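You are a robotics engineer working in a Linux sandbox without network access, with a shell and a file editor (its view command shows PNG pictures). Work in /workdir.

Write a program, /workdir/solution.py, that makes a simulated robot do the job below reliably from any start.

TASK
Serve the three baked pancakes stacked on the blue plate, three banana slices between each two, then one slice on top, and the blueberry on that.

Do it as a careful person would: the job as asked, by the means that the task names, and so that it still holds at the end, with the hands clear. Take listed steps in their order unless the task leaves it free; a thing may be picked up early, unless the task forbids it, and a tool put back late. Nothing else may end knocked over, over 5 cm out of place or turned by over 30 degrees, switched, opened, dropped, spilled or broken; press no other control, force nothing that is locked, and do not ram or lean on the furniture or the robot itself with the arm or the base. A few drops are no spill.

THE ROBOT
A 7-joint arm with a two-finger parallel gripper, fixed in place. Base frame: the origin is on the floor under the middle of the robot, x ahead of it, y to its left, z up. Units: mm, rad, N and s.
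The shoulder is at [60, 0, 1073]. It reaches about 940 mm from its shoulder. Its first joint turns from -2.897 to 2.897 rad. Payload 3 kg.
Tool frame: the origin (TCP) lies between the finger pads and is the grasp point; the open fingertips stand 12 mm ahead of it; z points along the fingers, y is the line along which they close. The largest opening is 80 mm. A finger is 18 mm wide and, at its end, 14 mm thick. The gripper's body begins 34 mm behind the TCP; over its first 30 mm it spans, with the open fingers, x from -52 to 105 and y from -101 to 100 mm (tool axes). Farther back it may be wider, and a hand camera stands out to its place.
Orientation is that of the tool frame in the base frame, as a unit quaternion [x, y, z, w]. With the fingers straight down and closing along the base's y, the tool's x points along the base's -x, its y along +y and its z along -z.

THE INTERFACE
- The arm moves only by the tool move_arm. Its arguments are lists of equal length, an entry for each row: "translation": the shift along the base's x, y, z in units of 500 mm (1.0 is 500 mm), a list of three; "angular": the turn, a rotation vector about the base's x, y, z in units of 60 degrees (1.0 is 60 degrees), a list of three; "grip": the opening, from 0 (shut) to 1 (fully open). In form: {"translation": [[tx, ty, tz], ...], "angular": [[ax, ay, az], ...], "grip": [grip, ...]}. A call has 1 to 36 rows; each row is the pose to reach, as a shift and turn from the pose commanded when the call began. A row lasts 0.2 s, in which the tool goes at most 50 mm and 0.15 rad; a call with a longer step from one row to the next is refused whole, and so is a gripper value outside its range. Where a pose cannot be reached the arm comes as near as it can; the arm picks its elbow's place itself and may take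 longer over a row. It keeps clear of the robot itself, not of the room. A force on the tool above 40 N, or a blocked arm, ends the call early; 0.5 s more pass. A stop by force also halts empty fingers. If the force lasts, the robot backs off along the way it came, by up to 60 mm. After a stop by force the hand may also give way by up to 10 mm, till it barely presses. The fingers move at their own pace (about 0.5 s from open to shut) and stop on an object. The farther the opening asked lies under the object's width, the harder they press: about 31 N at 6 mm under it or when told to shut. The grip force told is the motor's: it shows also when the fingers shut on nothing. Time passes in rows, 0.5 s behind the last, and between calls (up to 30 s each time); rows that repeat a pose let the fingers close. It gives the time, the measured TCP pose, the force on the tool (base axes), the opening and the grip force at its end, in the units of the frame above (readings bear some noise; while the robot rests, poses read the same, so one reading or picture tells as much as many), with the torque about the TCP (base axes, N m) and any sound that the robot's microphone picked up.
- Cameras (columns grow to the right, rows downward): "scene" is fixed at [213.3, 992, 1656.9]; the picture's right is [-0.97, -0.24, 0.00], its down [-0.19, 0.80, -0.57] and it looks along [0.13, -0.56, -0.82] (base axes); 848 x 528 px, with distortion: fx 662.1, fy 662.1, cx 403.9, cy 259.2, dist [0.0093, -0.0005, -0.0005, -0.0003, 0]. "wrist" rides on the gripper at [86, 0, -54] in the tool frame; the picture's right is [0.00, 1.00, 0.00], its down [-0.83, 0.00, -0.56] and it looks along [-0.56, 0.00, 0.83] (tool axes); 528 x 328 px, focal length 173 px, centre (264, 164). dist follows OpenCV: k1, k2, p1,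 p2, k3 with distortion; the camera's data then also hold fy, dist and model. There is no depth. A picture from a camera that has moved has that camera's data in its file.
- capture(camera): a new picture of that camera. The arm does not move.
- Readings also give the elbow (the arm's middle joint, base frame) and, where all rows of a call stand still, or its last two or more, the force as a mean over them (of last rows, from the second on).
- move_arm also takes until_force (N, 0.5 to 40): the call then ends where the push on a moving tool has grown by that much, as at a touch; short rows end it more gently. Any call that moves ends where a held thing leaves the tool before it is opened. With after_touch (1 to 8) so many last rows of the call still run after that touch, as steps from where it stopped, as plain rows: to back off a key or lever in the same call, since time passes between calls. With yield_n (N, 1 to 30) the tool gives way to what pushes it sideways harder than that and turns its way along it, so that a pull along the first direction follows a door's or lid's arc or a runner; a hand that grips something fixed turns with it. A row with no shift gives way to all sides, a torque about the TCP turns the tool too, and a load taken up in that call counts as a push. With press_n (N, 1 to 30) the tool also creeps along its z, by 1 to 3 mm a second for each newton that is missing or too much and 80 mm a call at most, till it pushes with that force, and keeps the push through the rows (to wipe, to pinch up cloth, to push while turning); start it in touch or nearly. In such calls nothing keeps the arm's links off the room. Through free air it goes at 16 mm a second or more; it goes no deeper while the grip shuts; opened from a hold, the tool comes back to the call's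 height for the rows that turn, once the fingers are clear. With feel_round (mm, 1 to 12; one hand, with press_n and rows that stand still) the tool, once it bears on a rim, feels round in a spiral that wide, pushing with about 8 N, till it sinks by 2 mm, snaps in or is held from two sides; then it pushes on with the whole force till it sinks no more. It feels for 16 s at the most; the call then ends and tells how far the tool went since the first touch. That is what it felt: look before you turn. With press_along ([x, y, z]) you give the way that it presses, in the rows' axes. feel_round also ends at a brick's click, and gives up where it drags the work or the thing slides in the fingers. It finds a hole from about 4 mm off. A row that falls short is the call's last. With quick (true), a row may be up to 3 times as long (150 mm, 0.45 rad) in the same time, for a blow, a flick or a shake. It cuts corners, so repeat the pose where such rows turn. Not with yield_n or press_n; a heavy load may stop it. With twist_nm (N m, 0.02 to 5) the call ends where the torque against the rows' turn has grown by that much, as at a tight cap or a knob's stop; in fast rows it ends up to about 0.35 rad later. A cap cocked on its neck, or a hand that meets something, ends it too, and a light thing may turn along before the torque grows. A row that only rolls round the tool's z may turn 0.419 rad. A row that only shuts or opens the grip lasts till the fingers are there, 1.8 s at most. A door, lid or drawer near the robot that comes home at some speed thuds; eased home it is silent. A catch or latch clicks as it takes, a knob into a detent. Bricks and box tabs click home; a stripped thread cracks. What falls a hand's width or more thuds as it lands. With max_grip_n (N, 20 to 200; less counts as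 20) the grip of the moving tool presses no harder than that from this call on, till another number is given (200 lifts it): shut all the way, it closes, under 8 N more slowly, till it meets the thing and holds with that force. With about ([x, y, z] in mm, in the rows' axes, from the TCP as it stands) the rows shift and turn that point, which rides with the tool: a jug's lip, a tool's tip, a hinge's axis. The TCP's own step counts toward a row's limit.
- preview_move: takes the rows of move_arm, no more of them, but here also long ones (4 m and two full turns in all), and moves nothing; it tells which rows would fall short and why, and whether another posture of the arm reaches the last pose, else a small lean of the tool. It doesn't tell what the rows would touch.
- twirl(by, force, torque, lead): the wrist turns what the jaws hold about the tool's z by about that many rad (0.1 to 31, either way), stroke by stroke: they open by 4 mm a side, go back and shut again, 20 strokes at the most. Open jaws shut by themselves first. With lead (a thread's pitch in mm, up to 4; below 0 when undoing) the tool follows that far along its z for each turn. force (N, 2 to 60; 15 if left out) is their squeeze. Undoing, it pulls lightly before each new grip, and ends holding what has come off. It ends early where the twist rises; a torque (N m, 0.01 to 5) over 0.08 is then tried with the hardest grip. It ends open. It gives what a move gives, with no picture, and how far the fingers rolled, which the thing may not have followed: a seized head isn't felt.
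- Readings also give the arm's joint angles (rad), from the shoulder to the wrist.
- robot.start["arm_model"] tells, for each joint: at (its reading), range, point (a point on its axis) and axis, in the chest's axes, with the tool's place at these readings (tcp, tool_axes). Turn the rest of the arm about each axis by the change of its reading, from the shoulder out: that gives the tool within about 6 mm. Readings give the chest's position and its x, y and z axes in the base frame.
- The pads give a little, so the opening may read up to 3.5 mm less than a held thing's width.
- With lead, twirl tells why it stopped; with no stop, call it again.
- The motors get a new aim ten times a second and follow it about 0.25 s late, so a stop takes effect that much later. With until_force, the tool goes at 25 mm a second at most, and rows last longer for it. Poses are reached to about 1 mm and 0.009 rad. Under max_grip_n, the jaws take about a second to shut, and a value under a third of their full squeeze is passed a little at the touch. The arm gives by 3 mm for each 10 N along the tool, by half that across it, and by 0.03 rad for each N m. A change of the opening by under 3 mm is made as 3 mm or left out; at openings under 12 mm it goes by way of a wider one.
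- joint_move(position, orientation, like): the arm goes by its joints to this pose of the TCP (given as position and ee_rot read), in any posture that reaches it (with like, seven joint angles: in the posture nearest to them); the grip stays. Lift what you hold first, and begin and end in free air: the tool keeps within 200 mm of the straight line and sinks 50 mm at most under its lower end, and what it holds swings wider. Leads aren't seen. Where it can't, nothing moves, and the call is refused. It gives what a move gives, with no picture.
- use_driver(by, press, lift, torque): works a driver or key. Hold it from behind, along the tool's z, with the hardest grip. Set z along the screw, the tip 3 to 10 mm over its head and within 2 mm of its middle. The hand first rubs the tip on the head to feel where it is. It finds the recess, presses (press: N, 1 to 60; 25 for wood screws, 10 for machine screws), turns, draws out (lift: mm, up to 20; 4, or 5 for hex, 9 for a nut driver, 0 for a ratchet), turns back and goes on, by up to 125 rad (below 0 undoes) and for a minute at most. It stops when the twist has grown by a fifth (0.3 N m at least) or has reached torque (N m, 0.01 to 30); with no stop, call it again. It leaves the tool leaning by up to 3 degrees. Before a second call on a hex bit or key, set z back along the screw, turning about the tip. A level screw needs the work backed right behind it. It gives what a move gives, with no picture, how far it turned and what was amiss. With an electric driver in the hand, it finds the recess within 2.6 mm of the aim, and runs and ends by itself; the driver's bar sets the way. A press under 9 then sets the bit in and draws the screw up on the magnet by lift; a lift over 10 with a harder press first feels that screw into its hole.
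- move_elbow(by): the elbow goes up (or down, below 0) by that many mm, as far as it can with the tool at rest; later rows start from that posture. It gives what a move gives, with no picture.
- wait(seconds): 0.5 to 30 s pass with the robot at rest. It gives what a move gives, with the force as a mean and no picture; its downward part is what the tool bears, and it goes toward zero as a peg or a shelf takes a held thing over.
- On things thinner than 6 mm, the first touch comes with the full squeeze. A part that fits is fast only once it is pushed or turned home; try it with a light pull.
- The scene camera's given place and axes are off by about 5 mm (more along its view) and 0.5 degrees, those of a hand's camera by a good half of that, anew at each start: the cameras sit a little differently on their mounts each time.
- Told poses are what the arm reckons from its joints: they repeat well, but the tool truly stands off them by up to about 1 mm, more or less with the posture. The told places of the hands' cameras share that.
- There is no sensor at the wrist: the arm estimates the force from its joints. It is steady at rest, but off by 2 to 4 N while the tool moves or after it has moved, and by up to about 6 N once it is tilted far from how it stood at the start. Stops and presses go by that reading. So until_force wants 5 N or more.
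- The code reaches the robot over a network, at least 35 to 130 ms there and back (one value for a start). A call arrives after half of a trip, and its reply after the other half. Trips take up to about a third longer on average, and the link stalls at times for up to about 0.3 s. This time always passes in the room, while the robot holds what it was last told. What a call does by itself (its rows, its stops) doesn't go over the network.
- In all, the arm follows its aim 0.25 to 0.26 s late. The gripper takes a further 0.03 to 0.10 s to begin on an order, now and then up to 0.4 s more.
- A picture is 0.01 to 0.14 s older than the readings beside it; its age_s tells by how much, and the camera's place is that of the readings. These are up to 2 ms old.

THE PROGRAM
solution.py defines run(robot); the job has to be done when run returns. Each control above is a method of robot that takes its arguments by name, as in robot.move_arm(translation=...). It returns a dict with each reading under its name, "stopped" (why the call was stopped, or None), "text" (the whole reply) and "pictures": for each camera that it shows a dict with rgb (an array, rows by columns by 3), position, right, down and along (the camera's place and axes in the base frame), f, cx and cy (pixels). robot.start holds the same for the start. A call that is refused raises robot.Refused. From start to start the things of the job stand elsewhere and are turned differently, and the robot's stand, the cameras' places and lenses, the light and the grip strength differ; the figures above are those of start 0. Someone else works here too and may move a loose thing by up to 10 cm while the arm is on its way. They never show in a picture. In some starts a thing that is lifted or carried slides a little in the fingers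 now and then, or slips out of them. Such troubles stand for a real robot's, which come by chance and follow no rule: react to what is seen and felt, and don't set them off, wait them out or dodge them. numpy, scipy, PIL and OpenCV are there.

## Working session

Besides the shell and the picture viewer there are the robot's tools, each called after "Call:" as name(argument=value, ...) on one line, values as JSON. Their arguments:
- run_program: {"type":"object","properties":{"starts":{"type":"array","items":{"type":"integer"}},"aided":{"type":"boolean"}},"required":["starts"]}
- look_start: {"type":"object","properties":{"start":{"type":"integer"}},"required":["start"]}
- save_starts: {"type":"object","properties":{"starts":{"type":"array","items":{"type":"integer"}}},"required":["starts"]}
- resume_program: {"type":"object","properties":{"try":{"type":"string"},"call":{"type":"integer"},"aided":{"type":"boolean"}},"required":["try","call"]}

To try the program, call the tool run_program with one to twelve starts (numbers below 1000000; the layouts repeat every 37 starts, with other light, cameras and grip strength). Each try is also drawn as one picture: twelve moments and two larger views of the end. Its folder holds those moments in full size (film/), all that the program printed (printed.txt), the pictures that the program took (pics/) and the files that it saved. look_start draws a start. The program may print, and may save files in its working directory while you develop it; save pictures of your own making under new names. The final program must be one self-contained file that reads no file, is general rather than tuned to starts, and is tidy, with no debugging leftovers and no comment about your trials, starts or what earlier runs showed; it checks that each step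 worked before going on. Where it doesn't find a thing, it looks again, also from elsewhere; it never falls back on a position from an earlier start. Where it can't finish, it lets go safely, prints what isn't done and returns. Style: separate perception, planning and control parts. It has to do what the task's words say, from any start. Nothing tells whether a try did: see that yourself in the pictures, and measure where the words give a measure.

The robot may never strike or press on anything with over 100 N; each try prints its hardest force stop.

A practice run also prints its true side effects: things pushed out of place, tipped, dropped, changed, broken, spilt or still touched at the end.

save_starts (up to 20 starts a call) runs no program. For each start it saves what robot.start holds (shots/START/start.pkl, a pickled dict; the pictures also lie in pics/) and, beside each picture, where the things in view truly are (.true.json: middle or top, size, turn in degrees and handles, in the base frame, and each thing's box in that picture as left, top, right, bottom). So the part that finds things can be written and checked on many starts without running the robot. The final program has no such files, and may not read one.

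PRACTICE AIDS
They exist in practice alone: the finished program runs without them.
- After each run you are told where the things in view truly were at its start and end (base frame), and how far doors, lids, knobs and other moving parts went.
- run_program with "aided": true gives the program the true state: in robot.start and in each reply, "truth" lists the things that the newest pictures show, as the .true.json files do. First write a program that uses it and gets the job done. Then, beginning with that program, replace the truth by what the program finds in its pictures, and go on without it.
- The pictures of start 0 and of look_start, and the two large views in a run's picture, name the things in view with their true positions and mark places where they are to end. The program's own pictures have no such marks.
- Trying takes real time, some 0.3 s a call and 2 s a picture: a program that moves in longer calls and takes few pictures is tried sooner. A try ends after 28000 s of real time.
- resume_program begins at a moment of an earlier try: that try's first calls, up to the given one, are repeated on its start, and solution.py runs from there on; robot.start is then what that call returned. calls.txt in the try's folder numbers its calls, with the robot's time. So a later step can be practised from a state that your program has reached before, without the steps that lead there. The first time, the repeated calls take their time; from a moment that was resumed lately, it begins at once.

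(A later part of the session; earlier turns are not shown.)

```bash
cd /workdir; cat src/c_plan.py
```

```text
# ======================================================================================
# Planning
# ======================================================================================

SHOULDER = np.array([60.0, 0.0, 1073.0])
UPPER_ARM, FOREARM, FOREARM_KINK = 326.6, 392.8, 12.1 * DEG
WRIST_BACK, WRIST_ASIDE = 207.0, 88.0
TOOL_DOWN = np.diag([1.0, -1.0, -1.0])
CAMERA_AT = np.array([86.0, 0.0, -54.0])

WEDGE = 12.5            # the least opening round a pancake: it hangs in the jaws by its weight, unsqueezed
LEAST_GAP, SAFE_GAP = 2.5, 4.5      # between the lower finger and the rack's frame
DEPTHS = np.arange(33.5, 43.6, 1.0)     # how far from a pancake's middle the pad's back edge may bear on it
LAY_DEPTH = 44.0        # from this depth, a pancake slides off the finger as it is let down
INSIDE_EDGE = 11.0      # a pancake is drawn out till its middle is this far inside the rack's edge
UNDER, DRAW_LIFT = 4.0, 7.0     # the finger goes in this far under a pancake, and rises this far to draw it out
SLIDE_IN = 40.0         # the level way along which the lower finger goes under a pancake
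SLICE_RING = 32.0       # the slices of a layer lie on a circle of this radius
SLICE_TURNS = (0.0, 116 * DEG, -116 * DEG)

HAND = np.vstack([
    lattice(np.linspace(-31, 31, 6), np.linspace(-101, 101, 29), [-34]),         # body, toward the fingers
    lattice(np.linspace(-31, 31, 6), [-101, 101], np.linspace(-44, -104, 6)),    # body, both ends
    lattice([66, 86, 105], [-20, 0, 20], [-36, -60, -85]),                       # camera
    lattice([-52], [-20, 0, 20], [-36, -60, -85]),                               # plug
    *[52 * ring(12) + [0, 0, z] for z in (-115, -160, -205)]])                   # wrist


def best_first(options):
    """The choices from pairs of cost and choice, the cheapest first."""
    return [choice for _, choice in sorted(options, key=lambda option: option[0])]


def finger(opening, sign):
    """Points on the finger at the tool's +y or -y."""
    across = np.linspace(-PAD_HALF, PAD_HALF, 4)
    points = np.vstack([lattice(across, [0, FINGER_THICK], [PAD_TIP, 4, PAD_BACK]), lattice(across, [27], [-16, -30])])
    return (points + [0, opening / 2, 0]) * [1, sign, 1]


@dataclass
class World:
    """Where things stand, as last seen."""
    plate: np.ndarray = None
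    rack: Rect = None
    board: Rect = None
    pancakes: list = field(default_factory=list)    # the middles of those not yet served
    slices: list = field(default_factory=list)      # the tops of those not on the stack
    berry: np.ndarray = None
    stack: np.ndarray = None                        # the middle of the top pancake's upper face
    layer: list = field(default_factory=list)       # the tops of the slices on that face

    def heights(self, points, margin):
        """The height of what stands under each point, or within the margin of it."""
        xy = points[:, :2]
        radius = np.linalg.norm(xy - self.plate[:2], axis=1) if self.plate is not None else np.inf
        z = np.where(radius < PLATE_R + margin, np.interp(radius + margin, *PLATE_PROFILE), TABLE_Z)
        for rect, top in ((self.board, BOARD_Z), (self.rack, RACK_Z)):
            if rect is not None:
                z = np.where(outside(rect, xy) < margin, np.maximum(z, top), z)
        discs = [(middle + UP * RIM_R, PANCAKE_R) for middle in self.pancakes]
        discs += [(top, SLICE_R) for top in self.slices + self.layer]
        if self.stack is not None:
            discs.append((self.stack, PANCAKE_R))
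        if self.berry is not None:
            discs.append((self.berry + UP * BERRY_H / 2, BERRY_R))
        for top, size in discs:
            z = np.where(np.linalg.norm(xy - top[:2], axis=1) < size + margin, np.maximum(z, top[2]), z)
        return z

    def room(self, points, margin=5.0):
        """The least height of these points over what stands under them."""
        return float(np.min(points[:, 2] - self.heights(points, margin)))

    def without(self, place):
        """The same, less the pancake or piece of fruit at this place."""
        def others(things):
            return [thing for thing in things if np.linalg.norm(thing - place) > 9]

        berry = self.berry if self.berry is not None and others([self.berry]) else None
        return replace(self, pancakes=others(self.pancakes), slices=others(self.slices), layer=others(self.layer), berry=berry)

    def ground(self, place):
        """The height of the table, board or plate at this place."""
        return World(plate=self.plate, board=self.board).heights(place[None], 0.0)[0]


# ---- the arm's reach

def posture(pose):
    """With the elbow up: the span from shoulder to wrist, and the wrist's twist, bend and roll."""
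    along = pose.R[:, 2]
    flange = pose.p - WRIST_BACK * along - SHOULDER
    forearm = unit(flange)
    for _ in range(4):
        wrist = flange - WRIST_ASIDE * unit(forearm - along * (forearm @ along) + 1e-9)
        span = np.linalg.norm(wrist)
        corner = np.arccos(np.clip((span ** 2 + FOREARM ** 2 - UPPER_ARM ** 2) / (2 * span * FOREARM), -1, 1))
        slope = np.arcsin(wrist[2] / span) - corner - FOREARM_KINK
        forearm = heading(azimuth_of(wrist)) * np.cos(slope) + UP * np.sin(slope)
    hinge = unit(cross(forearm, along))
    twist = np.arccos(np.clip(hinge @ heading(azimuth_of(wrist) + np.pi / 2), -1, 1))
    roll = np.arctan2(cross(hinge, pose.R[:, 0]) @ along, hinge @ pose.R[:, 0])
    return span, twist, np.arccos(forearm @ along), wrap(roll + 135 * DEG)


def ease(pose):
    """How far the arm stays from its limits at this pose: about in rad, negative beyond them."""
    span, twist, bend, roll = posture(pose)
    return min((UPPER_ARM + FOREARM - 3 - span) / 70, (span - 230) / 100, 2.25 - twist, bend - 0.25, 2.7 - abs(roll))


def bearing(place):
    return azimuth_of(np.asarray(place)[:2] - SHOULDER[:2])


def upright(spin, lean=0.0):
    """Fingers down and the camera toward this azimuth; with lean, the fingers point that way too."""
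    return dip(spin, -lean) @ rotation(UP * spin) @ TOOL_DOWN


def slanted(azimuth, pitch, side):
    """The jaws one over the other and tipped down toward the azimuth; the camera is left (side 1) or right (-1)."""
    along, closing = heading(azimuth), UP * side
    return dip(azimuth, pitch) @ np.column_stack([cross(closing, along), closing, along])


# ---- ways through the air

def to_polar(pose):
    """Reach, bearing, height, spin, two tilts and opening; the spin is counted as the last joint can wind it."""
    axis = cross(-UP, pose.R[:, 2])
    tilt = axis / max(np.linalg.norm(axis), 1e-9) * np.arccos(np.clip(-pose.R[2, 2], -1, 1))
    turn = bearing(pose.p)
    spin = turn + 220 * DEG + wrap(azimuth_of(rotation(-tilt) @ pose.R[:, 0]) - turn - 220 * DEG)
    return np.r_[apart(pose.p, SHOULDER), turn, pose.p[2], spin, (rotation(-UP * spin) @ tilt)[:2], pose.opening]


def from_polar(state):
    reach, turn, z, spin, tilt_x, tilt_y, opening = state
    return Pose(at_height(SHOULDER + reach * heading(turn), z),
                rotation(UP * spin) @ rotation([tilt_x, tilt_y, 0.0]) @ TOOL_DOWN, opening)


def route(start, goal, world, load=None, margin=22.0):
    """Legs that lead up, across over everything on the table, and down. The load is given in the tool frame.

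    An empty hand hangs straight down for a long spin, and the arm draws in where it would be stretched.
    """
    first, last = to_polar(start), to_polar(goal)
    t = np.linspace(0, 1, 21)[:, None]
    states = first + (last - first) * t
    if load is None:
        power = 1 + 2 * max(0.0, abs(last[3] - first[3]) - 0.5)
        states[:, 4:6] = first[4:6] * (1 - t) ** power + last[4:6] * t ** power
    spans = np.maximum(680, np.maximum(posture(start)[0] - 150 * t, posture(goal)[0] - 150 * (1 - t)))[:, 0]
    for _ in range(2):
        cruise = 0.0
        for pose in map(from_polar, states):
            parts = [HAND, finger(pose.opening, 1), finger(pose.opening, -1)] + ([] if load is None else [load])
            cruise = max(cruise, pose.p[2] + margin - world.room(placed(np.vstack(parts), pose), margin))
        states[:, 2] = np.maximum(states[:, 2], cruise)
        for state, span in zip(states[1:-1], spans[1:-1]):
            state[0] -= max(0.0, posture(from_polar(state))[0] - span)
    way = [from_polar(state) for state in states]
    return [way[:1], way[1:], [goal]]


def view_poses(target, distance, near_spin, behind):
    """Poses from which the wrist camera looks down on the target, the handiest first.

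    The camera stands so far behind the target that this shows clear of the fingers, and nearer the robot if it must.
    """
    options = []
    for spin, lean, nearer in product(bearing(target) + np.arange(110, 351, 30) * DEG, (30 * DEG, 18 * DEG), (0, 45, 90)):
        R = upright(spin, lean)
        camera = target + UP * distance - heading(spin) * behind - heading(bearing(target)) * nearer
        pose = Pose(camera - R @ CAMERA_AT, R, OPEN)
        if ease(pose) > 0.05:
            options.append((abs(spin - near_spin) - 4 * min(ease(pose), 0.35) - lean + nearer / 30, pose))
    return best_first(options)


# ---- pancakes

Grip = namedtuple("Grip", "azimuth pitch side ahead aside cost")    # ahead, aside: the middle, from the pad's back edge
Scoop = namedtuple("Scoop", "front under lifting")
Laying = namedtuple("Laying", "above touch lowering leaving")


def pad_pose(edge, R, side, opening):
    """The pose that has the middle of the lower pad's back edge at this place."""
    return Pose(edge + R[:, 1] * side * opening / 2 - R[:, 2] * PAD_BACK, R, opening)


def tipped(middle, offset, azimuth, tilt):
    """Where a point of a pancake's underside goes as the pancake is tipped toward the azimuth, rolling on its rim."""
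    ahead = heading(azimuth)
    return middle + ahead * (FLAT_R + RIM_R * tilt) + dip(azimuth, tilt) @ (offset - ahead * FLAT_R - UP * RIM_R)


def scoop(middle, grip):
    """The pose in front of an overhanging pancake, that with a finger under it, and those that start to tip it up.

    The finger follows the pancake's arc and rather gets ahead of it, so that the round rim never comes onto the pad.
    Shutting the jaws at the last pose tips the pancake on until it is a little steeper than the pads.
    """
    R, ahead = slanted(grip.azimuth, grip.pitch, grip.side), heading(grip.azimuth)
    offset = -rotation(UP * grip.azimuth) @ [grip.ahead, grip.aside, 0.0]
    under = pad_pose(middle + offset - UP * (RIM_R + UNDER), R, grip.side, OPEN)
    rise = tipped(middle, offset, grip.azimuth, grip.pitch + 3 * DEG)[2] - (middle[2] - RIM_R)
    last = np.arcsin(max(2.0, rise - (OPEN - WEDGE) / 2 * np.cos(grip.pitch)) / (FLAT_R + grip.ahead))
    lifting = [pad_pose(tipped(middle, offset, grip.azimuth, tilt) + ahead * max(0.0, tilt / DEG - 13) / 4, R, grip.side, OPEN)
               for tilt in np.linspace(0, last, int(np.ceil(last / (3 * DEG))) + 1)]
    return Scoop(shifted(under, -ahead * SLIDE_IN), under, lifting)


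def depth_of(grip):
    """How far from the pancake's middle the pad's back edge bears on it."""
    return np.hypot(grip.ahead, max(0.0, abs(grip.aside) - PAD_HALF))


def shortfall(grip):
    """How much deeper the grip should be; the steeper it is, the farther the pancake slides before it is wedged."""
    return depth_of(grip) - np.interp(grip.pitch / DEG, [27, 39], [37.5, 33.5])


def finger_gap(middle, grip, rack, to_draw):
    """How far the lower finger stays from the rack's frame; for drawing a pancake out, its tip may reach under it."""
    _, under, lifting = scoop(middle, grip)
    if to_draw:
        points = placed(finger(OPEN, -grip.side), shifted(under, UP * DRAW_LIFT))
        return float(np.min(outside(rack, points) + np.clip(RACK_Z - 3 - points[:, 2], 0, 2.5)))
    poses = [under, *lifting] + [lifting[-1]._replace(opening=OPEN - shut) for shut in (6, 12, 24)]
    points = np.vstack([placed(finger(pose.opening, -grip.side), pose) for pose in poses])
    return float(outside(rack, points[points[:, 2] < RACK_Z + 1]).min())


def grips(middle, world, azimuths=None, to_draw=True):
    """The ways to get a finger under a pancake on the rack, the safest first."""
    sites = []
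    for depth, aside in product(DEPTHS, np.arange(-36.0, 37, 3)):
        beside = max(0.0, abs(aside) - PAD_HALF)
        cost = 0.4 * depth + 0.8 * max(0.0, depth - 41.5) + beside / 3.5 + abs(aside) / 20
        sites.append((cost, np.sqrt(depth ** 2 - beside ** 2), aside))
    sites = np.array(sites)
    corners = lattice([0, PAD_LENGTH - 3], [-PAD_HALF, 0, PAD_HALF], [0]) - np.c_[sites[:, 1:], np.zeros(len(sites))][:, None]
    found = []
    for azimuth in bearing(middle) + np.r_[-110:-14:5, 15:111:5] * DEG if azimuths is None else azimuths:
        side = 1 if wrap(azimuth - bearing(middle)) > 0 else -1
        gaps = outside(world.rack, middle + corners @ rotation(UP * azimuth).T).min(axis=1)
        order = np.argsort(sites[:, 0] - 1.5 * np.minimum(gaps, SAFE_GAP + 0.5))
        for cost, ahead, aside in sites[order[gaps[order] > LEAST_GAP - 1][:14 if azimuths is None else 50]]:
            found.append(least_pitch(middle, Grip(azimuth, 0.0, side, ahead, aside, cost), world, to_draw))
    return sorted(filter(None, found), key=lambda grip: grip.cost)


def least_pitch(middle, grip, world, to_draw):
    """The grip with the least pitch at which the hand clears everything, and its cost; None if there is none."""
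    rest = replace(world.without(middle), rack=None)
    for pitch in np.arange(21, 44, 2) * DEG:
        grip = grip._replace(pitch=pitch)
        front, under, lifting = scoop(middle, grip)
        freedom = min(ease(front), ease(under), ease(lifting[-1]))
        if freedom < -0.25:
            return None
        slide = [shifted(front, (under.p - front.p) * t) for t in (0, 0.25, 0.5, 0.75, 1)]
        hand = np.vstack([placed(HAND, pose) for pose in slide + lifting[-1:]])
        lower = np.vstack([placed(finger(OPEN, -grip.side), pose) for pose in slide])
        if freedom > 0 and min(world.room(hand, 3.0), rest.room(lower)) > 4:
            gap = finger_gap(middle, grip, world.rack, to_draw)
            cost = grip.cost + pitch / (6 * DEG) - 1.5 * min(gap, SAFE_GAP) - 12 * min(freedom, 0.25)
            return grip._replace(cost=cost) if gap >= LEAST_GAP else None
    return None


def draw_way(middle, grip, rack):
    """How a pancake can be drawn farther over the rack's edge by the finger under it."""
    back = -heading(grip.azimuth + np.arctan2(grip.aside - np.clip(grip.aside, -PAD_HALF, PAD_HALF), grip.ahead))
    return back * max([length for length in range(1, 19) if outside(rack, middle + back * length) < -INSIDE_EDGE], default=0)


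def expected_hold(grip):
    """How a pancake hangs in the jaws after this grip."""
    R = slanted(0.0, 0.0, grip.side)
    droop = dip(np.arctan2(grip.aside, grip.ahead), 7 * DEG)
    return Hold(R.T @ droop @ [grip.ahead, grip.aside, 0] + [0, 0, PAD_BACK], R.T @ droop @ UP, grip.side, WEDGE + 0.5)


def held_points(hold):
    """Points round a held pancake's rim, in the tool frame."""
    across = unit(cross(hold.normal, [0, 0, 1.0]))
    circle = ring(16) @ np.array([across, cross(hold.normal, across), hold.normal]) * PANCAKE_R
    return np.vstack([hold.middle + circle + hold.normal * side for side in (-RIM_R, RIM_R)])


def on_pad(hold, least_depth=0.0):
    """Where a held pancake's middle is, ahead and to the left of the pad's back edge, once that bears no deeper than this."""
    aside = hold.side * hold.middle[0]
    beside = max(0.0, abs(aside) - PAD_HALF)
    return np.array([max(hold.middle[2] - PAD_BACK, np.sqrt(max(0.0, least_depth ** 2 - beside ** 2))), aside, 0.0])


def tipping_skew(hold):
    """On open jaws a pancake tips away from the pad's nearest corner: this far left of where the fingers point."""
    ahead, aside, _ = on_pad(hold, LAY_DEPTH)
    return np.arctan2(aside - np.clip(aside, -PAD_HALF, PAD_HALF), ahead)


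def slide_on(hold, pitch):
    """How far a pancake slides ahead, off the finger, while it is let down."""
    return 2 + 14 * pitch - 0.7 * (on_pad(hold, LAY_DEPTH)[0] - LAY_DEPTH)


def next_seat(world):
    """Where the middle of the next pancake's underside is to lie."""
    return at_height(world.plate, PLATE_FLOOR_Z) if world.stack is None else world.stack + UP * SLICE_H


def laying(hold, azimuth, world):
    """Poses that set a held pancake's far rim down and then lower its near side on the opening jaws.

    While the pancake is still steep, the finger draws back to near its rim; later it would drag the pancake along.
    """
    side, ahead, seat = hold.side, heading(azimuth), next_seat(world)
    floor = PLATE_FLOOR_Z if world.stack is None else world.stack[2]
    held, offset = (-rotation(UP * azimuth) @ on_pad(hold, depth) for depth in (0.0, LAY_DEPTH))

    def clear(*poses):
        return world.room(np.vstack([placed(HAND, pose) for pose in poses])) > 4

    for pitch in np.arange(33, 60) * DEG:
        middle = seat + UP * RIM_R - heading(azimuth + 1.3 * tipping_skew(hold)) * slide_on(hold, pitch)
        R = slanted(azimuth, pitch, side)
        normal = R @ hold.normal
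        lowest = hold.middle + FLAT_R * R.T @ unit(normal * normal[2] - UP)
        place = tipped(middle, UP * RIM_R, azimuth_of(normal), np.arccos(normal[2])) - R @ hold.middle
        touch = Pose(at_height(place, middle[2] - (R @ lowest)[2] - 1.5), R, hold.opening)
        if clear(touch):
            break
    else:
        return None

    def finger_clear(pose):
        ground = replace(world, layer=[])
        return shifted(pose, UP * max(0.0, 2.5 - ground.room(placed(finger(pose.opening, -side), pose), 2.0)))

    first_tilt, last_tilt = pitch, np.arcsin((floor + 22 - seat[2]) / (FLAT_R - offset @ ahead))
    lowering = [pad_pose(tipped(middle, held + (offset - held) * t, azimuth, pitch), R, side, hold.opening + 5)
                for t in np.linspace(0, 1, 4)]
    for t in np.linspace(0, 1, 11)[1:]:
        edge = tipped(middle, offset, azimuth, first_tilt + (last_tilt - first_tilt) * t)
        opening = min(OPEN, hold.opening + 5 + 85 * t)
        for pitch in np.arange(pitch - 2 * DEG, 80 * DEG, DEG / 2):
            pose = finger_clear(pad_pose(edge, slanted(azimuth, pitch, side), side, opening))
            if pitch > (20 + 36 * t) * DEG and clear(pose, shifted(pose, -ahead * 12 + UP * 4)):
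                break
        else:
            return None
        lowering.append(pose)
    back = -heading(azimuth + tipping_skew(hold))
    leaving = [finger_clear(shifted(pose, back * way + UP * way / 3)) for way in (5, 10, 15, 20)]
    if not clear(*leaving):
        return None
    return Laying(shifted(touch, UP * 16), touch, lowering, leaving + [shifted(leaving[-1], UP * 50 + back * 12)])


def lay_azimuths(hold, world):
    """The directions from which a pancake can be laid, the safest first; on slices, the finger needs a gap between two."""
    turn = bearing(world.plate)
    if world.layer:
        angles = np.sort([azimuth_of(top - world.stack) for top in world.layer])
        widths = np.diff(np.r_[angles, angles[0] + 2 * np.pi])
        trials = [(abs(off) / (8 * DEG) - 4 * width, angle + width / 2 + np.pi - tipping_skew(hold) / 2 + off)
                  for angle, width in zip(angles, widths) for off in np.arange(-10, 11, 5) * DEG]
    else:
        trials = [(0.0, turn + hold.side * off) for off in np.arange(20, 111, 10) * DEG]
    options = []
    for cost, azimuth in trials:
        plan = laying(hold, azimuth, world) if 0 < hold.side * wrap(azimuth - turn) < 140 * DEG else None
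        if plan is not None:
            freedom = min(ease(pose) for pose in (shifted(plan.above, UP * 60), plan.above, plan.lowering[-1], plan.leaving[-1]))
            steepness = -plan.touch.R[2, 2] - plan.lowering[-1].R[2, 2]
            if freedom > 0:
                options.append((cost + 4 * steepness - min(freedom, 0.6), azimuth))
    return best_first(options)


# ---- fruit

def slice_seats(hold, world):
    """Where the three slices go on the top pancake, counted from its middle, so that one held like this can follow."""
    azimuths = lay_azimuths(hold, replace(world, layer=[])) or [bearing(world.plate) + hold.side * 70 * DEG]
    return [heading(azimuths[0] + tipping_skew(hold) / 2 + turn) * SLICE_RING for turn in SLICE_TURNS]


def fruit_pose(foot, lean, spin, opening):
    """The pose with the pads on either side of a piece of fruit whose underside has its middle at the foot."""
    R = upright(spin, lean)
    pad_middle = (PAD_TIP + PAD_BACK) / 2
    height = 2.0 + PAD_HALF * np.sin(lean) + (PAD_TIP - pad_middle) * np.cos(lean)
    return Pose(foot + UP * height - R[:, 2] * pad_middle, R, opening)


def fruit_grip(foot, seat, opening, world, liked=0.0):
    """The tool's lean, and its spins for taking a piece of fruit and for setting it down; None if the hand has no room.

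    Where there is a choice, the camera stands at the liked turn from straight outward.
    """
    def best_spin(place, lean):
        options = [(np.inf, None)]
        for turn in np.arange(-235, 6, 15) * DEG:
            pose = fruit_pose(place, lean, bearing(place) + turn, opening)
            fingers = placed(np.vstack([finger(opening, 1), finger(opening, -1)]), pose)
            if ease(pose) > 0.02 and world.room(placed(HAND, pose)) > 4 and world.room(fingers, 2.0) > -1.0:
                options.append((0.02 * abs(turn - liked) + 0.1 * lean - min(ease(pose), 0.3), bearing(place) + turn))
        return min(options, key=lambda option: option[0])

    options = []
    for lean in np.arange(0, 41, 4) * DEG:
        (take_cost, take), (put_cost, put) = best_spin(foot, lean), best_spin(seat, lean)
        if take is not None and put is not None:
            options.append((take_cost + put_cost, (lean, take, put)))
    return best_first(options)[0] if options else None
```

```bash
cd /workdir; cat dev/spy.py dev/mk.sh; cat dev/t5.py; cat src/b_see.py
```

```text
import pickle as _pk
np.set_printoptions(precision=1,suppress=True,linewidth=170)
_LOG=[]; _S={}
def _truth(name): return [t for t in _S.get('T',[]) if t['name']==name]
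def _near(name,p):
    L=_truth(name)
    if not L: return np.full(3,np.nan),None
    t=min(L,key=lambda t:np.linalg.norm(np.array(t['centre'])-p)); return np.array(t['centre'],float),t.get('tilt')
def _picture(self,camera):
    import sys
    o=self.arm.robot.capture(camera=camera); T=o.get('truth',[]); _S['T']=T if isinstance(T,list) else T['things']
    f=sys._getframe(2); names=[]
    while f and len(names)<4: names.append(f.f_code.co_name); f=f.f_back
    s=_S['server']
    _LOG.append(dict(tag='/'.join(names),cam=camera,truth=_S['T'],pose=tuple(self.arm.measured()),q=self.arm.reading['joint angles'],t=self.arm.reading['time_s'],err=self.mount_error,served=s.served,
        world={k:(tuple(v) if isinstance(v,Rect) else v) for k,v in vars(s.world).items()}))
    _pk.dump(_LOG,open('log.pkl','wb'))
    return o['pictures'][camera]
Cameras.picture=_picture
_init=Server.__init__
def _init2(self,robot): _S['server']=self; _init(self,robot)
Server.__init__=_init2
_reach=Arm.reaches
def _reach2(self,poses):
    picks=np.unique(np.linspace(0,len(poses)-1,36).round().astype(int))
    try: r=self.robot.preview_move(**self.arguments([poses[k] for k in picks]))
    except self.robot.Refused as e: _note('refused',e); return False
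    if 'would fall short' in r: _note('short',len(picks),str(r['would fall short'])[:260])
    return 'would fall short' not in r
Arm.reaches=_reach2
def _note(*a):
    print(*a,file=open('notes.txt','a'))
_take=Server.take_pancake
def _take2(self,m,g):
    _note('t%d'%self.arm.reading['time_s'],'grip p%.0f D%.0f a%.0f/%.0f gap%.1f'%(g.pitch/DEG,wrap(g.azimuth-bearing(m))/DEG,g.ahead,g.aside,finger_gap(m,g,self.world.rack,False)),'err',m-_near('baked pancake',m)[0])
    h=_take(self,m,g); p=self.arm.measured(); _note('   held',h.middle,'true',p.R.T@(_near('baked pancake',p.p+p.R@h.middle)[0]-p.p),'w',p.opening); return h
Server.take_pancake=_take2
_laying=laying
def laying(h,az,w):
    p=_laying(h,az,w); _S['lay']=(h,az,next_seat(w),p); return p
_stack=Server.look_at_stack
def _stack2(self):
    _stack(self)
    if self.served>_S.get('served',0):
        _S['served']=self.served; h,az,seat,p=_S['lay']; c,t=_near('baked pancake',seat+UP*6); Rz=rotation(-UP*az)
        _note('   LAID',self.served,'D%.0f pitch %.0f'%(wrap(az-bearing(seat))/DEG,np.arcsin(-p.touch.R[2,2])/DEG),'hold',h.middle,'seen',Rz@(self.world.stack-UP*12-seat),'true',Rz@(c-UP*6-seat),t)
Server.look_at_stack=_stack2
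_survey=Server.survey
def _survey2(self):
    _survey(self); e=self.cameras.mount_error; w=self.world
    _note('mount',e[:3],e[3:]/DEG,'slices',len(w.slices),'berry',w.berry is not None,'err',np.mean([s-_near('banana slice',s)[0] for s in w.slices],0)[:2])
Server.survey=_survey2
_close=Arm.close_to
def _close2(self,least):
    _close(self,least); _S.setdefault('closes',[]).append('%.1f/%.1f'%(self.reading['gripper_width'],self.reading['gripper_force']))
    open('closes.txt','w').write(' '.join(_S['closes']))
Arm.close_to=_close2
_elbow=Arm.raise_elbow
def _elbow2(self):
    q=self.reading['joint angles']; t=self.reading['time_s']; _elbow(self); m=self.measured()
    print('%.0f %.1f'%(t,self.reading['time_s']-t),q,self.reading['joint angles'],m.p-self.pose.p,self.reading['stopped'],file=open('elbow.txt','a'))
Arm.raise_elbow=_elbow2
#!/bin/sh
cd /workdir; cat src/a_base.py src/b_see.py src/c_plan.py src/d_arm.py src/e_job.py "$@" > solution.py; python -m pyflakes solution.py 2>/dev/null || python -c "import ast;ast.parse(open('/workdir/solution.py').read())"
from lib3 import *
for r in sorted(glob.glob('/workdir/runs/'+sys.argv[1])):
    L=pickle.load(open(r+'/log.pkl','rb'))
    for i,l in enumerate(L):
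        if l['tag'].startswith('take_pancake') and not L[i-1]['tag'].startswith('take_pancake'):
            s=r[-8:]+' t%d '%l['t']; p=Pose(*l['pose']); az=azimuth_of(p.R[:,2]); Rz=rotation(-UP*az); side=np.sign((p.R[:,1])[2])
            c0=min(things(L[i-1],'baked pancake'),key=lambda c:apart(c,p.p)); rk=world_of(l).rack
            s+='pitch %.0f wires %.0f '%(np.arcsin(-p.R[2,2])/DEG,abs(wrap(2*(az-rk.yaw-np.pi/2))/2)/DEG)
            for m in L[i-1:i+4]:
                p=Pose(*m['pose']); T=[t for t in m['truth'] if t['name']=='baked pancake']
                if not T: continue
                t=min(T,key=lambda t:np.linalg.norm(np.array(t['centre'])-p.p)); c=np.array(t['centre'])
                edge=p.p-p.R[:,1]*side*p.opening/2+p.R[:,2]*PAD_BACK
                if m is L[i-1]: s+='| d0 %.1f '%(Rz@(c-edge))[0]
                else:
                    s+='| z %.1f t%d '%((p.R.T@(c-p.p))[2],t.get('tilt',0))
                    if m is l: s+='far %.1f '%((Rz@(c-c0))[0]+46*np.cos(t['tilt']*DEG)-46-6*t['tilt']*DEG)
            print(s)

# ======================================================================================
# Perception
# ======================================================================================

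# A kind of thing: its middle lies so high over its underside, and its shape is points on its surface about that middle.
# It shows in the layer of its colour, and is looked for where its window layer is set.
Kind = namedtuple("Kind", "name radius height shape colour window", defaults=["open"])
Sighting = namedtuple("Sighting", "middle seen matched")    # the shares of its outline in view and found


def rounded(flat, across, tall, count):
    """Points on a round thing whose rim is half an ellipse."""
    return np.vstack([ring(count) * (flat + across * np.cos(a)) + UP * tall * np.sin(a) for a in np.linspace(-80, 80, 9) * DEG])


PANCAKE = Kind("pancake", PANCAKE_R, RIM_R, rounded(FLAT_R, RIM_R, RIM_R, 48), "baked")
# A held pancake stands before the fingers and shows edge on, which blunts its ends.
HELD_PANCAKE = PANCAKE._replace(window="whole", shape=rounded(FLAT_R - 1.3, RIM_R, RIM_R, 48))
PLATE = Kind("plate", PLATE_R, PLATE_RIM_Z - 1 - TABLE_Z, ring(96) * PLATE_R, "blue")
SLICE = Kind("slice", SLICE_R, SLICE_H, np.vstack([ring(32) * SLICE_R - UP * drop for drop in (0.5, SLICE_H - 0.5)]), "banana")
BERRY = Kind("berry", BERRY_R, BERRY_H / 2, rounded(0.0, BERRY_R, BERRY_H / 2, 24), "blue")


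def ramp(values, low, high):
    return np.clip((values - low) / (high - low), 0, 1)


def softened(misses):
    """Misses as they count in a fit: large ones have little say."""
    return np.sign(misses) * np.sqrt(np.log1p(misses ** 2))


def grey_of(picture):
    """The colour that grey things have in this camera; most of the room is grey."""
    pixels = picture["rgb"].reshape(-1, 3) + 1.0
    return np.median(pixels / pixels.mean(axis=1, keepdims=True), axis=0)


def axes_of(picture):
    return Rotation.from_matrix(np.column_stack([picture["right"], picture["down"], picture["along"]])).as_matrix()


class View:
    """A picture, split into colour layers, with the geometry of its camera."""

    def __init__(self, picture, grey, tool=None):
        self.told = np.array(picture["position"], float), axes_of(picture)
        self.position, self.axes = self.told
        self.focal = np.array([picture["f"], picture.get("fy", picture["f"])], float)
        self.centre = np.array([picture["cx"], picture["cy"]], float) - 0.5
        self.distortion = np.array(picture.get("dist", np.zeros(5)), float)
        self.tool = tool
        red, green, blue = cv2.split(cv2.GaussianBlur((picture["rgb"] / grey).astype(np.float32), (0, 0), 0.7))
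        light = (red + green + blue) / 3
        warmth = (red + green) / 2 - blue
        warm, pale = warmth / (light + 5), (2 * green - red - blue) / (light + 5)
        glint = ramp(light / min(np.median(light), 115), 1.4, 2.1)      # a slice's wet top may shine white
        self.layers = dict(gleam=np.log(light + 10), shades=cv2.merge([light / 2, warmth, red - green]),
                           baked=ramp(warm, 0.10, 0.22), toast=ramp(warm, 0.45, 0.6), blue=ramp(-warm, 0.08, 0.22),
                           banana=ramp(pale + 0.14 * glint, 0.05, 0.10), wood=ramp(warm, 0.2, 0.28) * ramp(-warm, -0.6, -0.5),
                           whole=np.ones_like(light), open=np.ones_like(light), bare=ramp(-warm, -0.2, -0.12))

    def mounted(self, error):
        """Allows for how the camera sits on its mount (a shift and a turn), and blanks out the hand."""
        self.position, self.axes = self.remounted(error)
        for part in hand_parts(self.tool.opening):
            corners = cv2.convexHull(np.round(self.project(placed(part, self.tool))).astype(np.int32))
            for mask in ("open", "bare"):
                cv2.fillConvexPoly(self.layers[mask], corners, 0)
        return self

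    def remounted(self, error):
        position, axes = self.told
        return position + axes @ error[:3], axes @ rotation(error[3:])

    def project(self, points, camera=None):
        position, axes = camera or (self.position, self.axes)
        local = (points - position) @ axes
        flat = np.clip(local[..., :2] / np.maximum(local[..., 2:], 1e-3), -4, 4)
        k1, k2, p1, p2, k3 = self.distortion
        x, y = flat[..., 0], flat[..., 1]
        r2 = np.minimum(x * x + y * y, 2.0)
        radial = 1 + r2 * (k1 + r2 * (k2 + r2 * k3))
        bent = np.stack([x * radial + 2 * p1 * x * y + p2 * (r2 + 2 * x * x),
                         y * radial + 2 * p2 * x * y + p1 * (r2 + 2 * y * y)], axis=-1)
        return bent * self.focal + self.centre

    def sample(self, layer, pixels):
        """A layer's values at a two-dimensional array of pixels; zero outside the picture."""
        return cv2.remap(self.layers[layer], pixels.astype(np.float32), None, cv2.INTER_LINEAR)

    def pixel_size(self, place):
        """How many millimetres a pixel covers at this place."""
        return max((place - self.position) @ self.axes[:, 2], 1.0) / self.focal[0]

    def from_above(self, around, reach, cell, *layers):
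        """Places on a level grid round a point, and these layers as they show there."""
        steps = np.arange(-int(reach / cell), int(reach / cell) + 1) * cell
        places = around + np.stack(np.meshgrid(steps, steps, [0.0]), axis=-1)[:, :, 0]
        pixels = self.project(places)
        return places, *[self.sample(layer, pixels) for layer in layers]


def hand_parts(opening):
    """Convex parts of the hand that the wrist camera sees, in the tool frame."""
    pad = lattice([-10.5, 10.5], [0, 16], [PAD_TIP + 1, PAD_BACK - 2]) + [0, opening / 2, 0]
    link = np.vstack([lattice([-11, 11], [6, 18], [PAD_BACK]), lattice([-14, 14], [8, 30], [-22, -36])]) + [0, opening / 2, 0]
    return [pad, link, pad * [1, -1, 1], link * [1, -1, 1], lattice([-30, 28], [-110, 110], [-34, -40])]


# ---- finding round things roughly

def ring_kernel(inner, outer, cell):
    steps = np.arange(-int(outer / cell), int(outer / cell) + 1) * cell
    radius = np.hypot(steps, steps[:, None])
    kernel = ((radius >= inner) & (radius <= outer)).astype(np.float32)
    return kernel / kernel.sum()


def ring_mean(layer, visible, inner, outer, cell):
    """A layer's mean in a ring round each cell; what can't be seen draws it toward one half."""
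    kernel = ring_kernel(inner, outer, cell)
    share = cv2.filter2D(visible, -1, kernel, borderType=cv2.BORDER_CONSTANT)
    doubt = np.maximum(0.6 - share, 0)
    return (cv2.filter2D(layer * visible, -1, kernel, borderType=cv2.BORDER_CONSTANT) + doubt / 2) / (share + doubt)


def candidates(view, kind, around, reach, least=0.55):
    """Places at the height of this point where a patch of the thing's colour and size shows, the best first."""
    size, cell = kind.radius, max(kind.radius / 14, 1.0)
    places, visible, colour, toast = view.from_above(around, reach + 1.6 * size, cell, "open", kind.colour, "toast")
    inner = 0.6 * size if kind is PLATE else 0.0
    rim = (1.1 * size, 1.3 * size) if size > 30 else (1.3 * size, 1.7 * size)
    score = ring_mean(colour, visible, inner, 0.9 * size, cell) - ring_mean(colour, visible, *rim, cell)
    if kind is PANCAKE:
        score *= ramp(ring_mean(toast, visible, 0, 0.75 * size, cell), 0.1, 0.3)
    score[np.linalg.norm(places - around, axis=-1) > reach] = 0
    found = []
    while score.max() > least:
        best = places.reshape(-1, 3)[score.argmax()]
        found.append(best)
        score[np.linalg.norm(places - best, axis=-1) < 1.5 * size] = 0
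    return found


# ---- fitting outlines

def outline(view, points):
    """Evenly spaced points on the outline that a convex shape shows, and the outward directions in the picture."""
    pixels = view.project(points)
    hull = cv2.convexHull(pixels.astype(np.float32), returnPoints=False).ravel()
    hull = np.r_[hull, hull[0]]
    sides = np.diff(pixels[hull], axis=0)
    marks = np.r_[0, np.cumsum(np.linalg.norm(sides, axis=1))]
    along = np.linspace(0, marks[-1], int(np.clip(marks[-1] / 2.5, 24, 160)), endpoint=False)
    k = np.searchsorted(marks, along, side="right") - 1
    t = ((along - marks[k]) / (marks[k + 1] - marks[k]))[:, None]
    outward = np.column_stack([sides[k, 1], -sides[k, 0]]) / (marks[k + 1] - marks[k])[:, None]
    return points[hull[k]] * (1 - t) + points[hull[k + 1]] * t, outward


def edges(view, kind, points, outward, span):
    """For each outline point: the nearby pixel where the thing ends, whether one shows, and whether it is in view."""
    steps = np.arange(-2 * round(span) - 6, 2 * round(span) + 7) / 2
    start = view.project(points)
    pixels = start[:, None] + outward[:, None] * steps[:, None]
    shades, colour, visible = (view.sample(layer, pixels) for layer in ("shades", kind.colour, kind.window))
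    fall = np.linalg.norm(shades[:, 3:-7] - shades[:, 7:-3], axis=-1)
    score = fall * (colour[:, :-10] - colour[:, 10:]) * (np.minimum(visible[:, 1:-9], visible[:, 9:-1]) > 0.99)
    rows, best = np.arange(len(points)), 1 + score[:, 1:-1].argmax(axis=1)
    before, peak, after = fall[rows, best - 1], fall[rows, best], fall[rows, best + 1]
    offset = steps[best + 5] + np.clip((after - before) / np.maximum(4 * (2 * peak - before - after), 1e-3), -0.25, 0.25)
    in_view = visible[:, len(steps) // 2 - 4:len(steps) // 2 + 5].min(axis=1) > 0.99
    return start + outward * offset[:, None], score[rows, best] > 2, in_view


def fit_outline(view, kind, place, doubts, span):
    """The values for which place(values, points) best matches the picture, with the shares of outline seen and found.

    The values start at zero; each has its doubt. The last one, added here, lets the outline swell a little.
    """
    values, doubts = np.zeros(len(doubts) + 1), np.r_[doubts, 0.5]
    size = view.pixel_size(place(values[:-1], np.zeros(3)))
    slack = 0.6 + 1.0 / size
    for reach in (max(span / size, 3), max(span / size / 2, 3), slack + 1.5):
        points, outward = outline(view, place(values[:-1], kind.shape))
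        origin = place(values[:-1], np.zeros(3))
        local = (points - origin) @ (place(values[:-1], np.eye(3)) - origin).T
        pixels, found, in_view = edges(view, kind, points, outward, reach)

        def misses(values):
            return np.sum((view.project(place(values[:-1], local)) - pixels) * outward, axis=1) + values[-1]

        def costs(values):
            return np.r_[softened(misses(values)[found] / slack), values / doubts]

        values = least_squares(costs, values, x_scale=doubts, max_nfev=15).x
    matched = found & (np.abs(misses(values)) < slack + 0.5)
    return values[:-1], in_view.mean(), matched.mean()


def sight(view, kind, guess, span=8.0, height_doubt=0.01):
    """The best match for an upright thing near the guessed middle."""
    shift, seen, matched = fit_outline(view, kind, lambda shift, points: guess + shift + points, [span, span, height_doubt], span)
    return Sighting(guess + shift, seen, matched)


def convincing(sighting, least=0.35, share=0.65):
    """Whether at least so much of the whole outline was found, and this share of the part in view."""
    return sighting.matched >= max(least, share * sighting.seen)


def find(view, kind, around, reach, share=0.65, height_doubt=0.01):
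    """The middles of all things of a kind that show within reach of this point and at its height, the nearest first."""
    sightings = [sight(view, kind, guess, 3 + kind.radius / 8, height_doubt) for guess in candidates(view, kind, around, reach)]
    middles = [sighting.middle for sighting in sightings if convincing(sighting, share=share)]
    return sorted(middles, key=lambda middle: apart(middle, around))


def find_loose(view, kind, around, reach, ground):
    """Like find, for pieces of fruit that lie at whatever height ground(place) gives."""
    found = []
    for guess in candidates(view, kind, at_height(around, BOARD_Z + kind.height), reach):
        for _ in range(2):
            guess = view.position + (guess - view.position) * (
                (view.position[2] - ground(guess) - kind.height) / (view.position[2] - guess[2]))
        sighting = sight(view, kind, guess, 5.0)
        if convincing(sighting):
            found.append(sighting.middle)
    return found


def fit_hold(view, hold):
    """How well a held pancake's outline matches the picture, and the hold near this one for which it does best."""
    across = unit(cross(hold.normal, [0, 0, 1.0]))
    frame = np.column_stack([across, cross(hold.normal, across), hold.normal])

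    def tilted(values):
        return frame @ rotation([values[3], values[4], 0.0])

    def place(values, points):
        return placed(points @ tilted(values).T + hold.middle + values[:3], view.tool)

    values, _, matched = fit_outline(view, HELD_PANCAKE, place, [0.8, 3.0, 4.0, 4 * DEG, 4 * DEG], 6.0)
    filled = share_of(view, "banana", place(values, ring(48) * 0.7 * PANCAKE_R)) > 0.75
    return matched * filled, hold._replace(middle=hold.middle + values[:3], normal=tilted(values)[:, 2])


def see_hold(view, hold):
    """How a pancake hangs in the jaws, given how it was thought to before it slid or drooped; None if none shows."""
    guesses = [hold._replace(middle=hold.middle + [0, 0, slid], normal=rotation([droop, 0.0, 0.0]) @ hold.normal)
               for slid, droop in product((0, 5, 10, -5), (0, 6 * DEG, -6 * DEG))]
    matched, seen = max((fit_hold(view, guess) for guess in guesses), key=lambda option: option[0])
    return seen if matched > 0.4 else None


def share_of(view, colour, points):
    """How much of this colour shows at these points."""
    return float(np.mean(view.sample(colour, view.project(points[None]))))


def shows_at(view, kind, middle):
    """Whether a piece of fruit shows by its colour with its middle about here."""
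    return share_of(view, kind.colour, middle + ring(12) * 0.4 * kind.radius) > 0.5


# ---- the rack and the board

def rough_rack(view, around):
    """The middle and turn of the patch of evenly spaced bright wires near this point; None if there is none."""
    around, reach = at_height(around, WIRE_Z), 230
    places, bare, gleam = view.from_above(around, reach, 1.0, "bare", "gleam")
    bare = cv2.erode(np.float32(bare > 0.5), np.ones((7, 7)))
    ridges = (np.clip(gleam - cv2.GaussianBlur(gleam, (0, 0), 4), -0.15, 0.15) * bare)[::2, ::2].ravel()
    offsets = (places - around)[::2, ::2, :2].reshape(-1, 2)
    waves = {yaw: ridges @ np.exp(2j * np.pi * offsets @ heading(yaw)[:2] / WIRE_GAP) for yaw in np.arange(0, 180) * DEG}
    yaw = max(waves, key=lambda yaw: abs(waves[yaw]))
    xs = (np.arange(-16, 17) + np.angle(waves[yaw]) / (2 * np.pi)) * WIRE_GAP
    ys = np.arange(-reach, reach + 1.0)

    def along_wires(layer, beside):
        grid = np.stack(np.meshgrid(xs + beside, ys), axis=-1) @ rotation(UP * yaw)[:2, :2].T + reach
        return cv2.blur(cv2.remap(layer, np.float32(grid), None, cv2.INTER_LINEAR), (1, 3))

    shine = along_wires(gleam, 0) - np.maximum(along_wires(gleam, -5), along_wires(gleam, 5))
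    evidence = (ramp(shine, 0.02, 0.12) - 0.3) * along_wires(bare, 0)
    scores = cv2.boxFilter(evidence, -1, (WIRES, 2 * CROSS_BAR_Y - 7), normalize=False, borderType=cv2.BORDER_CONSTANT)
    row, column = np.unravel_index(scores.argmax(), scores.shape)
    if scores.max() < 100:
        return None
    return np.r_[(around + rotation(UP * yaw) @ [xs[column], ys[row], 0])[:2], yaw]


def find_rack(view, around):
    """The rack near this point, placed by its wires and its two cross bars; None if it doesn't show."""
    wire_xs = (np.arange(WIRES) - WIRES // 2) * WIRE_GAP
    wires = lattice(wire_xs, np.arange(-84, 85, 3), [WIRE_Z])
    bars = lattice(np.add.outer(wire_xs[:-1] + WIRE_GAP / 2, [-2, 0, 2]).ravel(), [-CROSS_BAR_Y, CROSS_BAR_Y], [CROSS_BAR_Z])

    def shine(pose, points, across):
        local = points[:, None] + np.outer([-4, 0, 4], across)
        pixels = view.project(local @ rotation(UP * pose[2]).T + at_height(pose, 0))
        bare = view.sample("bare", pixels).min(axis=1)
        return bare @ np.tanh(view.sample("gleam", pixels) @ [-0.5, 1, -0.5] / 0.3)

    rough = rough_rack(view, around)
    if rough is None:
        return None
    sideways = [rough + np.r_[heading(rough[2])[:2] * x, turn] for x in np.arange(-2, 2.1, 0.5) for turn in np.arange(-2, 2.1, 0.2) * DEG]
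    pose = max(sideways, key=lambda pose: shine(pose, wires, [1, 0, 0]))
    lengthways = [pose + heading(pose[2] + np.pi / 2) * y for y in np.arange(-12, 12.1, 0.5)]
    pose = max(lengthways, key=lambda pose: shine(pose, bars, [0, 1, 0]))
    return Rect(pose[:2], pose[2], RACK_HALF) if shine(pose, bars, [0, 1, 0]) > 2 else None


def find_board(view, around, reach=220):
    """The rectangle round the largest patch of wood near this point; None if there is none."""
    places, visible, wood, banana = view.from_above(at_height(around, BOARD_Z), reach, 2.0, "open", "wood", "banana")
    patch = cv2.morphologyEx((visible * wood * (1 - banana) > 0.5).astype(np.uint8), cv2.MORPH_OPEN, np.ones((5, 5)))
    count, labels, stats, _ = cv2.connectedComponentsWithStats(patch)
    if count < 2 or stats[1:, cv2.CC_STAT_AREA].max() < 3000:
        return None
    points = places[labels == 1 + stats[1:, cv2.CC_STAT_AREA].argmax()][:, :2].astype(np.float32)
    centre, size, angle = cv2.minAreaRect(points)
    return Rect(np.array(centre), angle * DEG, np.array(size) / 2 + 1)


# ---- the wrist camera's mount

def mount_error(views, found, plate_view, plate):
    """How the wrist camera sits on its mount; None if the views don't agree.

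    The slices found in several views have to fall together, and the plate, placed by its size, has to be on the table.
    """
    groups = [[middle for middles in found for middle in middles if apart(middle, first) < 25] for first in found[0]]
    groups = [group for group in groups if len(group) == len(views)]
    if len(groups) < 4:
        return None
    doubts = np.r_[3.0, 3.0, 5.0, [0.3 * DEG] * 3]
    pixels = np.array([view.project(middles) for view, middles in zip(views, np.swapaxes(groups, 0, 1))])
    means = np.mean(groups, axis=1)
    plate_in_view = (plate - plate_view.position) @ plate_view.axes

    def misses(values):
        middles = means + np.c_[values[6:].reshape(-1, 2), np.zeros(len(means))]
        position, axes = plate_view.remounted(values[:6])
        return np.r_[np.ravel([view.project(middles, view.remounted(values[:6])) for view in views] - pixels),
                     2 * ((position + axes @ plate_in_view)[2] - TABLE_Z - PLATE.height)]

    scales = np.r_[doubts, np.ones(2 * len(means))]
    values = least_squares(lambda values: np.r_[misses(values) / 0.6, values[:6] / doubts], 0 * scales, x_scale=scales).x
    return values[:6] if np.std(misses(values)) < 1.2 and np.all(np.abs(values[:6]) < 5 * doubts) else None
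```

```bash
cd /workdir; sh dev/mk.sh; cat dev/lib2.py dev/lib3.py dev/res.py
```

```text
import pickle,glob,json,os,sys,numpy as np
np.set_printoptions(precision=1,suppress=True,linewidth=170)
def src(*names):
    return ''.join(open('/workdir/src/'+n).read() for n in names)
import cv2
def load_run(run):
    "list of (log entry, picture dict)"
    run=glob.glob(f'/workdir/runs/{run}')[0] if not run.startswith('/') else run
    L=pickle.load(open(run+'/log.pkl','rb')); F=sorted(glob.glob(run+'/pics/*.png'))[2:]
    out=[]
    for l,f in zip(L,F):
        d=json.load(open(f[:-4]+'.json')); d['rgb']=cv2.imread(f)[:,:,::-1].copy(); d['file']=f
        assert l['cam'] in f
        out.append((l,d))
    return out
def sheet(ims,cols,name='a'):
    H=max(i.shape[0] for i in ims);W=max(i.shape[1] for i in ims)
    ims=[cv2.copyMakeBorder(np.ascontiguousarray(i),0,H-i.shape[0],0,W-i.shape[1],0) for i in ims]
    while len(ims)%cols: ims.append(ims[0]*0)
    cv2.imwrite(f'/workdir/dev/{name}.png',np.vstack([np.hstack(ims[k:k+cols]) for k in range(0,len(ims),cols)])[:,:,::-1])
import sys; sys.path.insert(0,'/workdir/dev')
from lib2 import *
exec(src('a_base.py','b_see.py','c_plan.py','d_arm.py','e_job.py'))
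RUNS=['027_start0','028_start12','029_start11','029_start17','029_start26']
def things(l,name): return [np.array(t['centre'],float) for t in l['truth'] if t['name']==name]
class Set:
    def __init__(s,r):
        s.name=r; s.D=load_run(r); run=os.path.dirname(s.D[0][1]['file'])
        s.grey={c:grey_of(dict(rgb=cv2.imread(f'{run}/000_{c}.png')[:,:,::-1])) for c in('wrist','scene')}; s.err=np.zeros(6)
    def view(s,l,d):
        if l['cam']=='scene': return View(d,s.grey['scene'])
        A=np.column_stack([[0,1,0],[-.829,0,-.5592],[-.5592,0,.829]]); R=axes_of(d)@A.T
        v=View(d,s.grey['wrist'],Pose(np.array(d['position'])-R@[86.3,0,-54.1],R,l['pose'][2])).mounted(s.err); v.rgb=d['rgb']; return v
    def tagged(s,*tags): return [(l,s.view(l,d)) for l,d in s.D if l['tag'] in tags]
    def calibrate(s):
        for it in range(2):
            V=s.tagged('board'); T=[at_height(c,787) for c in things(V[0][0],'banana slice')]; G=[[] for _ in T]
            for k,(l,v) in enumerate(V):
                for m in find(v,SLICE,np.mean(T,0),170):
                    j=np.argmin([apart(m,t) for t in T])
                    if apart(m,T[j])<12: G[j].append((k,m))
                    else: print('false',m)
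            s.err=mount_error([v for l,v in V],[g for g in G if len(g)>1])
            s.res=np.array([m-t for g,t in zip(G,T) for k,m in g])
        return s
def true_cal(S):
    V=S.tagged('board'); T=[at_height(c,787) for c in things(V[0][0],'banana slice')]; obs=[]
    for k,(l,v) in enumerate(V):
        for m in find(v,SLICE,np.mean(T,0),170):
            j=np.argmin([apart(m,t) for t in T]); obs.append((k,j,v.project(m)))
    c=lambda x:np.r_[np.ravel([(V[k][1].project(T[j]+[x[6],x[7],0],V[k][1].remounted(x[:6]))-p) for k,j,p in obs])/.6,x[3:6]/.005]
    o=least_squares(c,np.zeros(8),x_scale=[1,1,1,.005,.005,.005,1,1]); S.err=o.x[:6]; S.off=np.r_[o.x[6:],0]; return S
def true_rack(S):
    for l,d in S.D:
        P=things(l,'baked pancake')
        if len(P)==3:
            a=azimuth_of(P[1]-P[0]); return Rect((np.mean(P,0)-rotation(UP*a)@[62/3,-98/3,0])[:2],a,RACK_HALF)
class Run(Set):
    "runs of the real program with the spy"
    def view(s,l,d):
        s.err=l['err'] if s.force is None else s.force; return super().view(l,d)
    force=None
    def grep(s,*words,t0=0,t1=1e9): return [(l,s.view(l,d)) for l,d in s.D if any(w in l['tag'] for w in words) and t0<=l['t']<=t1]
def world_of(l):
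    w=dict(l['world'])
    for k in('rack','board'): w[k]=w[k] and Rect(*w[k])
    return World(**w)
def draw(v,kind,middle,im=None,col=(255,0,0)):
    im=v.rgb.copy() if im is None else im
    for x,y in v.project(outline(v,kind.shape+middle)[0])[::2]: cv2.circle(im,(int(round(x)),int(round(y))),0,col)
    return im
"""python dev/res.py RUN INDEX EXP.py : builds solution.py for resume_program with the state of log entry INDEX restored"""
import sys,pickle,base64,subprocess
sys.path.insert(0,'/workdir/dev')
from lib3 import *
run,idx,exp=sys.argv[1],int(sys.argv[2]),sys.argv[3]
S=Run(run); l,d=S.D[idx]
w0=json.load(open(os.path.dirname(d['file'])+'/000_wrist.json'))
def plain(o):
    if isinstance(o,np.ndarray): return ('A',o.tolist())
    if isinstance(o,dict): return {k:plain(v) for k,v in o.items()}
    if isinstance(o,(list,tuple)): return type(o)(plain(v) for v in o) if type(o) in(list,tuple) else tuple(plain(v) for v in o)
    if isinstance(o,np.generic): return o.item()
    return o
st=plain(dict(world=l['world'],err=l['err'],served=l['served'],grey=S.grey))
code=f'''
np.set_printoptions(precision=1,suppress=True,linewidth=170)
def _un(o):
    if isinstance(o,tuple) and len(o)==2 and isinstance(o[0],str) and o[0]=='A': return np.array(o[1])
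    if isinstance(o,dict): return {{k:_un(v) for k,v in o.items()}}
    if isinstance(o,(list,tuple)): return type(o)(_un(v) for v in o)
    return o
_ST=_un({st!r})
def _cam(self,arm):
    self.arm=arm; self.greys=_ST['grey']; self.offset=np.array([86.3,0,-54.1]); self.axes=Rotation.from_matrix(np.column_stack([[0,1,0],[-.829,0,-.5592],[-.5592,0,.829]])).as_matrix(); self.mount_error=_ST['err']
Cameras.__init__=_cam
def restored(robot):
    s=Server(robot); w=dict(_ST['world'])
    for k in('rack','board'): w[k]=w[k] and Rect(*w[k])
    s.world=World(**w); s.served=_ST['served']; return s
def truth(robot,cam='scene'):
    T=robot.capture(camera=cam).get('truth',[]); return T if isinstance(T,list) else T['things']
def nearest(T,name,p):
    L=[t for t in T if t['name']==name]
    return min(L,key=lambda t:np.linalg.norm(np.array(t['centre'])-p)) if L else None
'''
open('/workdir/dev/_res.py','w').write(code+open(exp).read())
subprocess.run(['sh','dev/mk.sh','dev/_res.py'])
```

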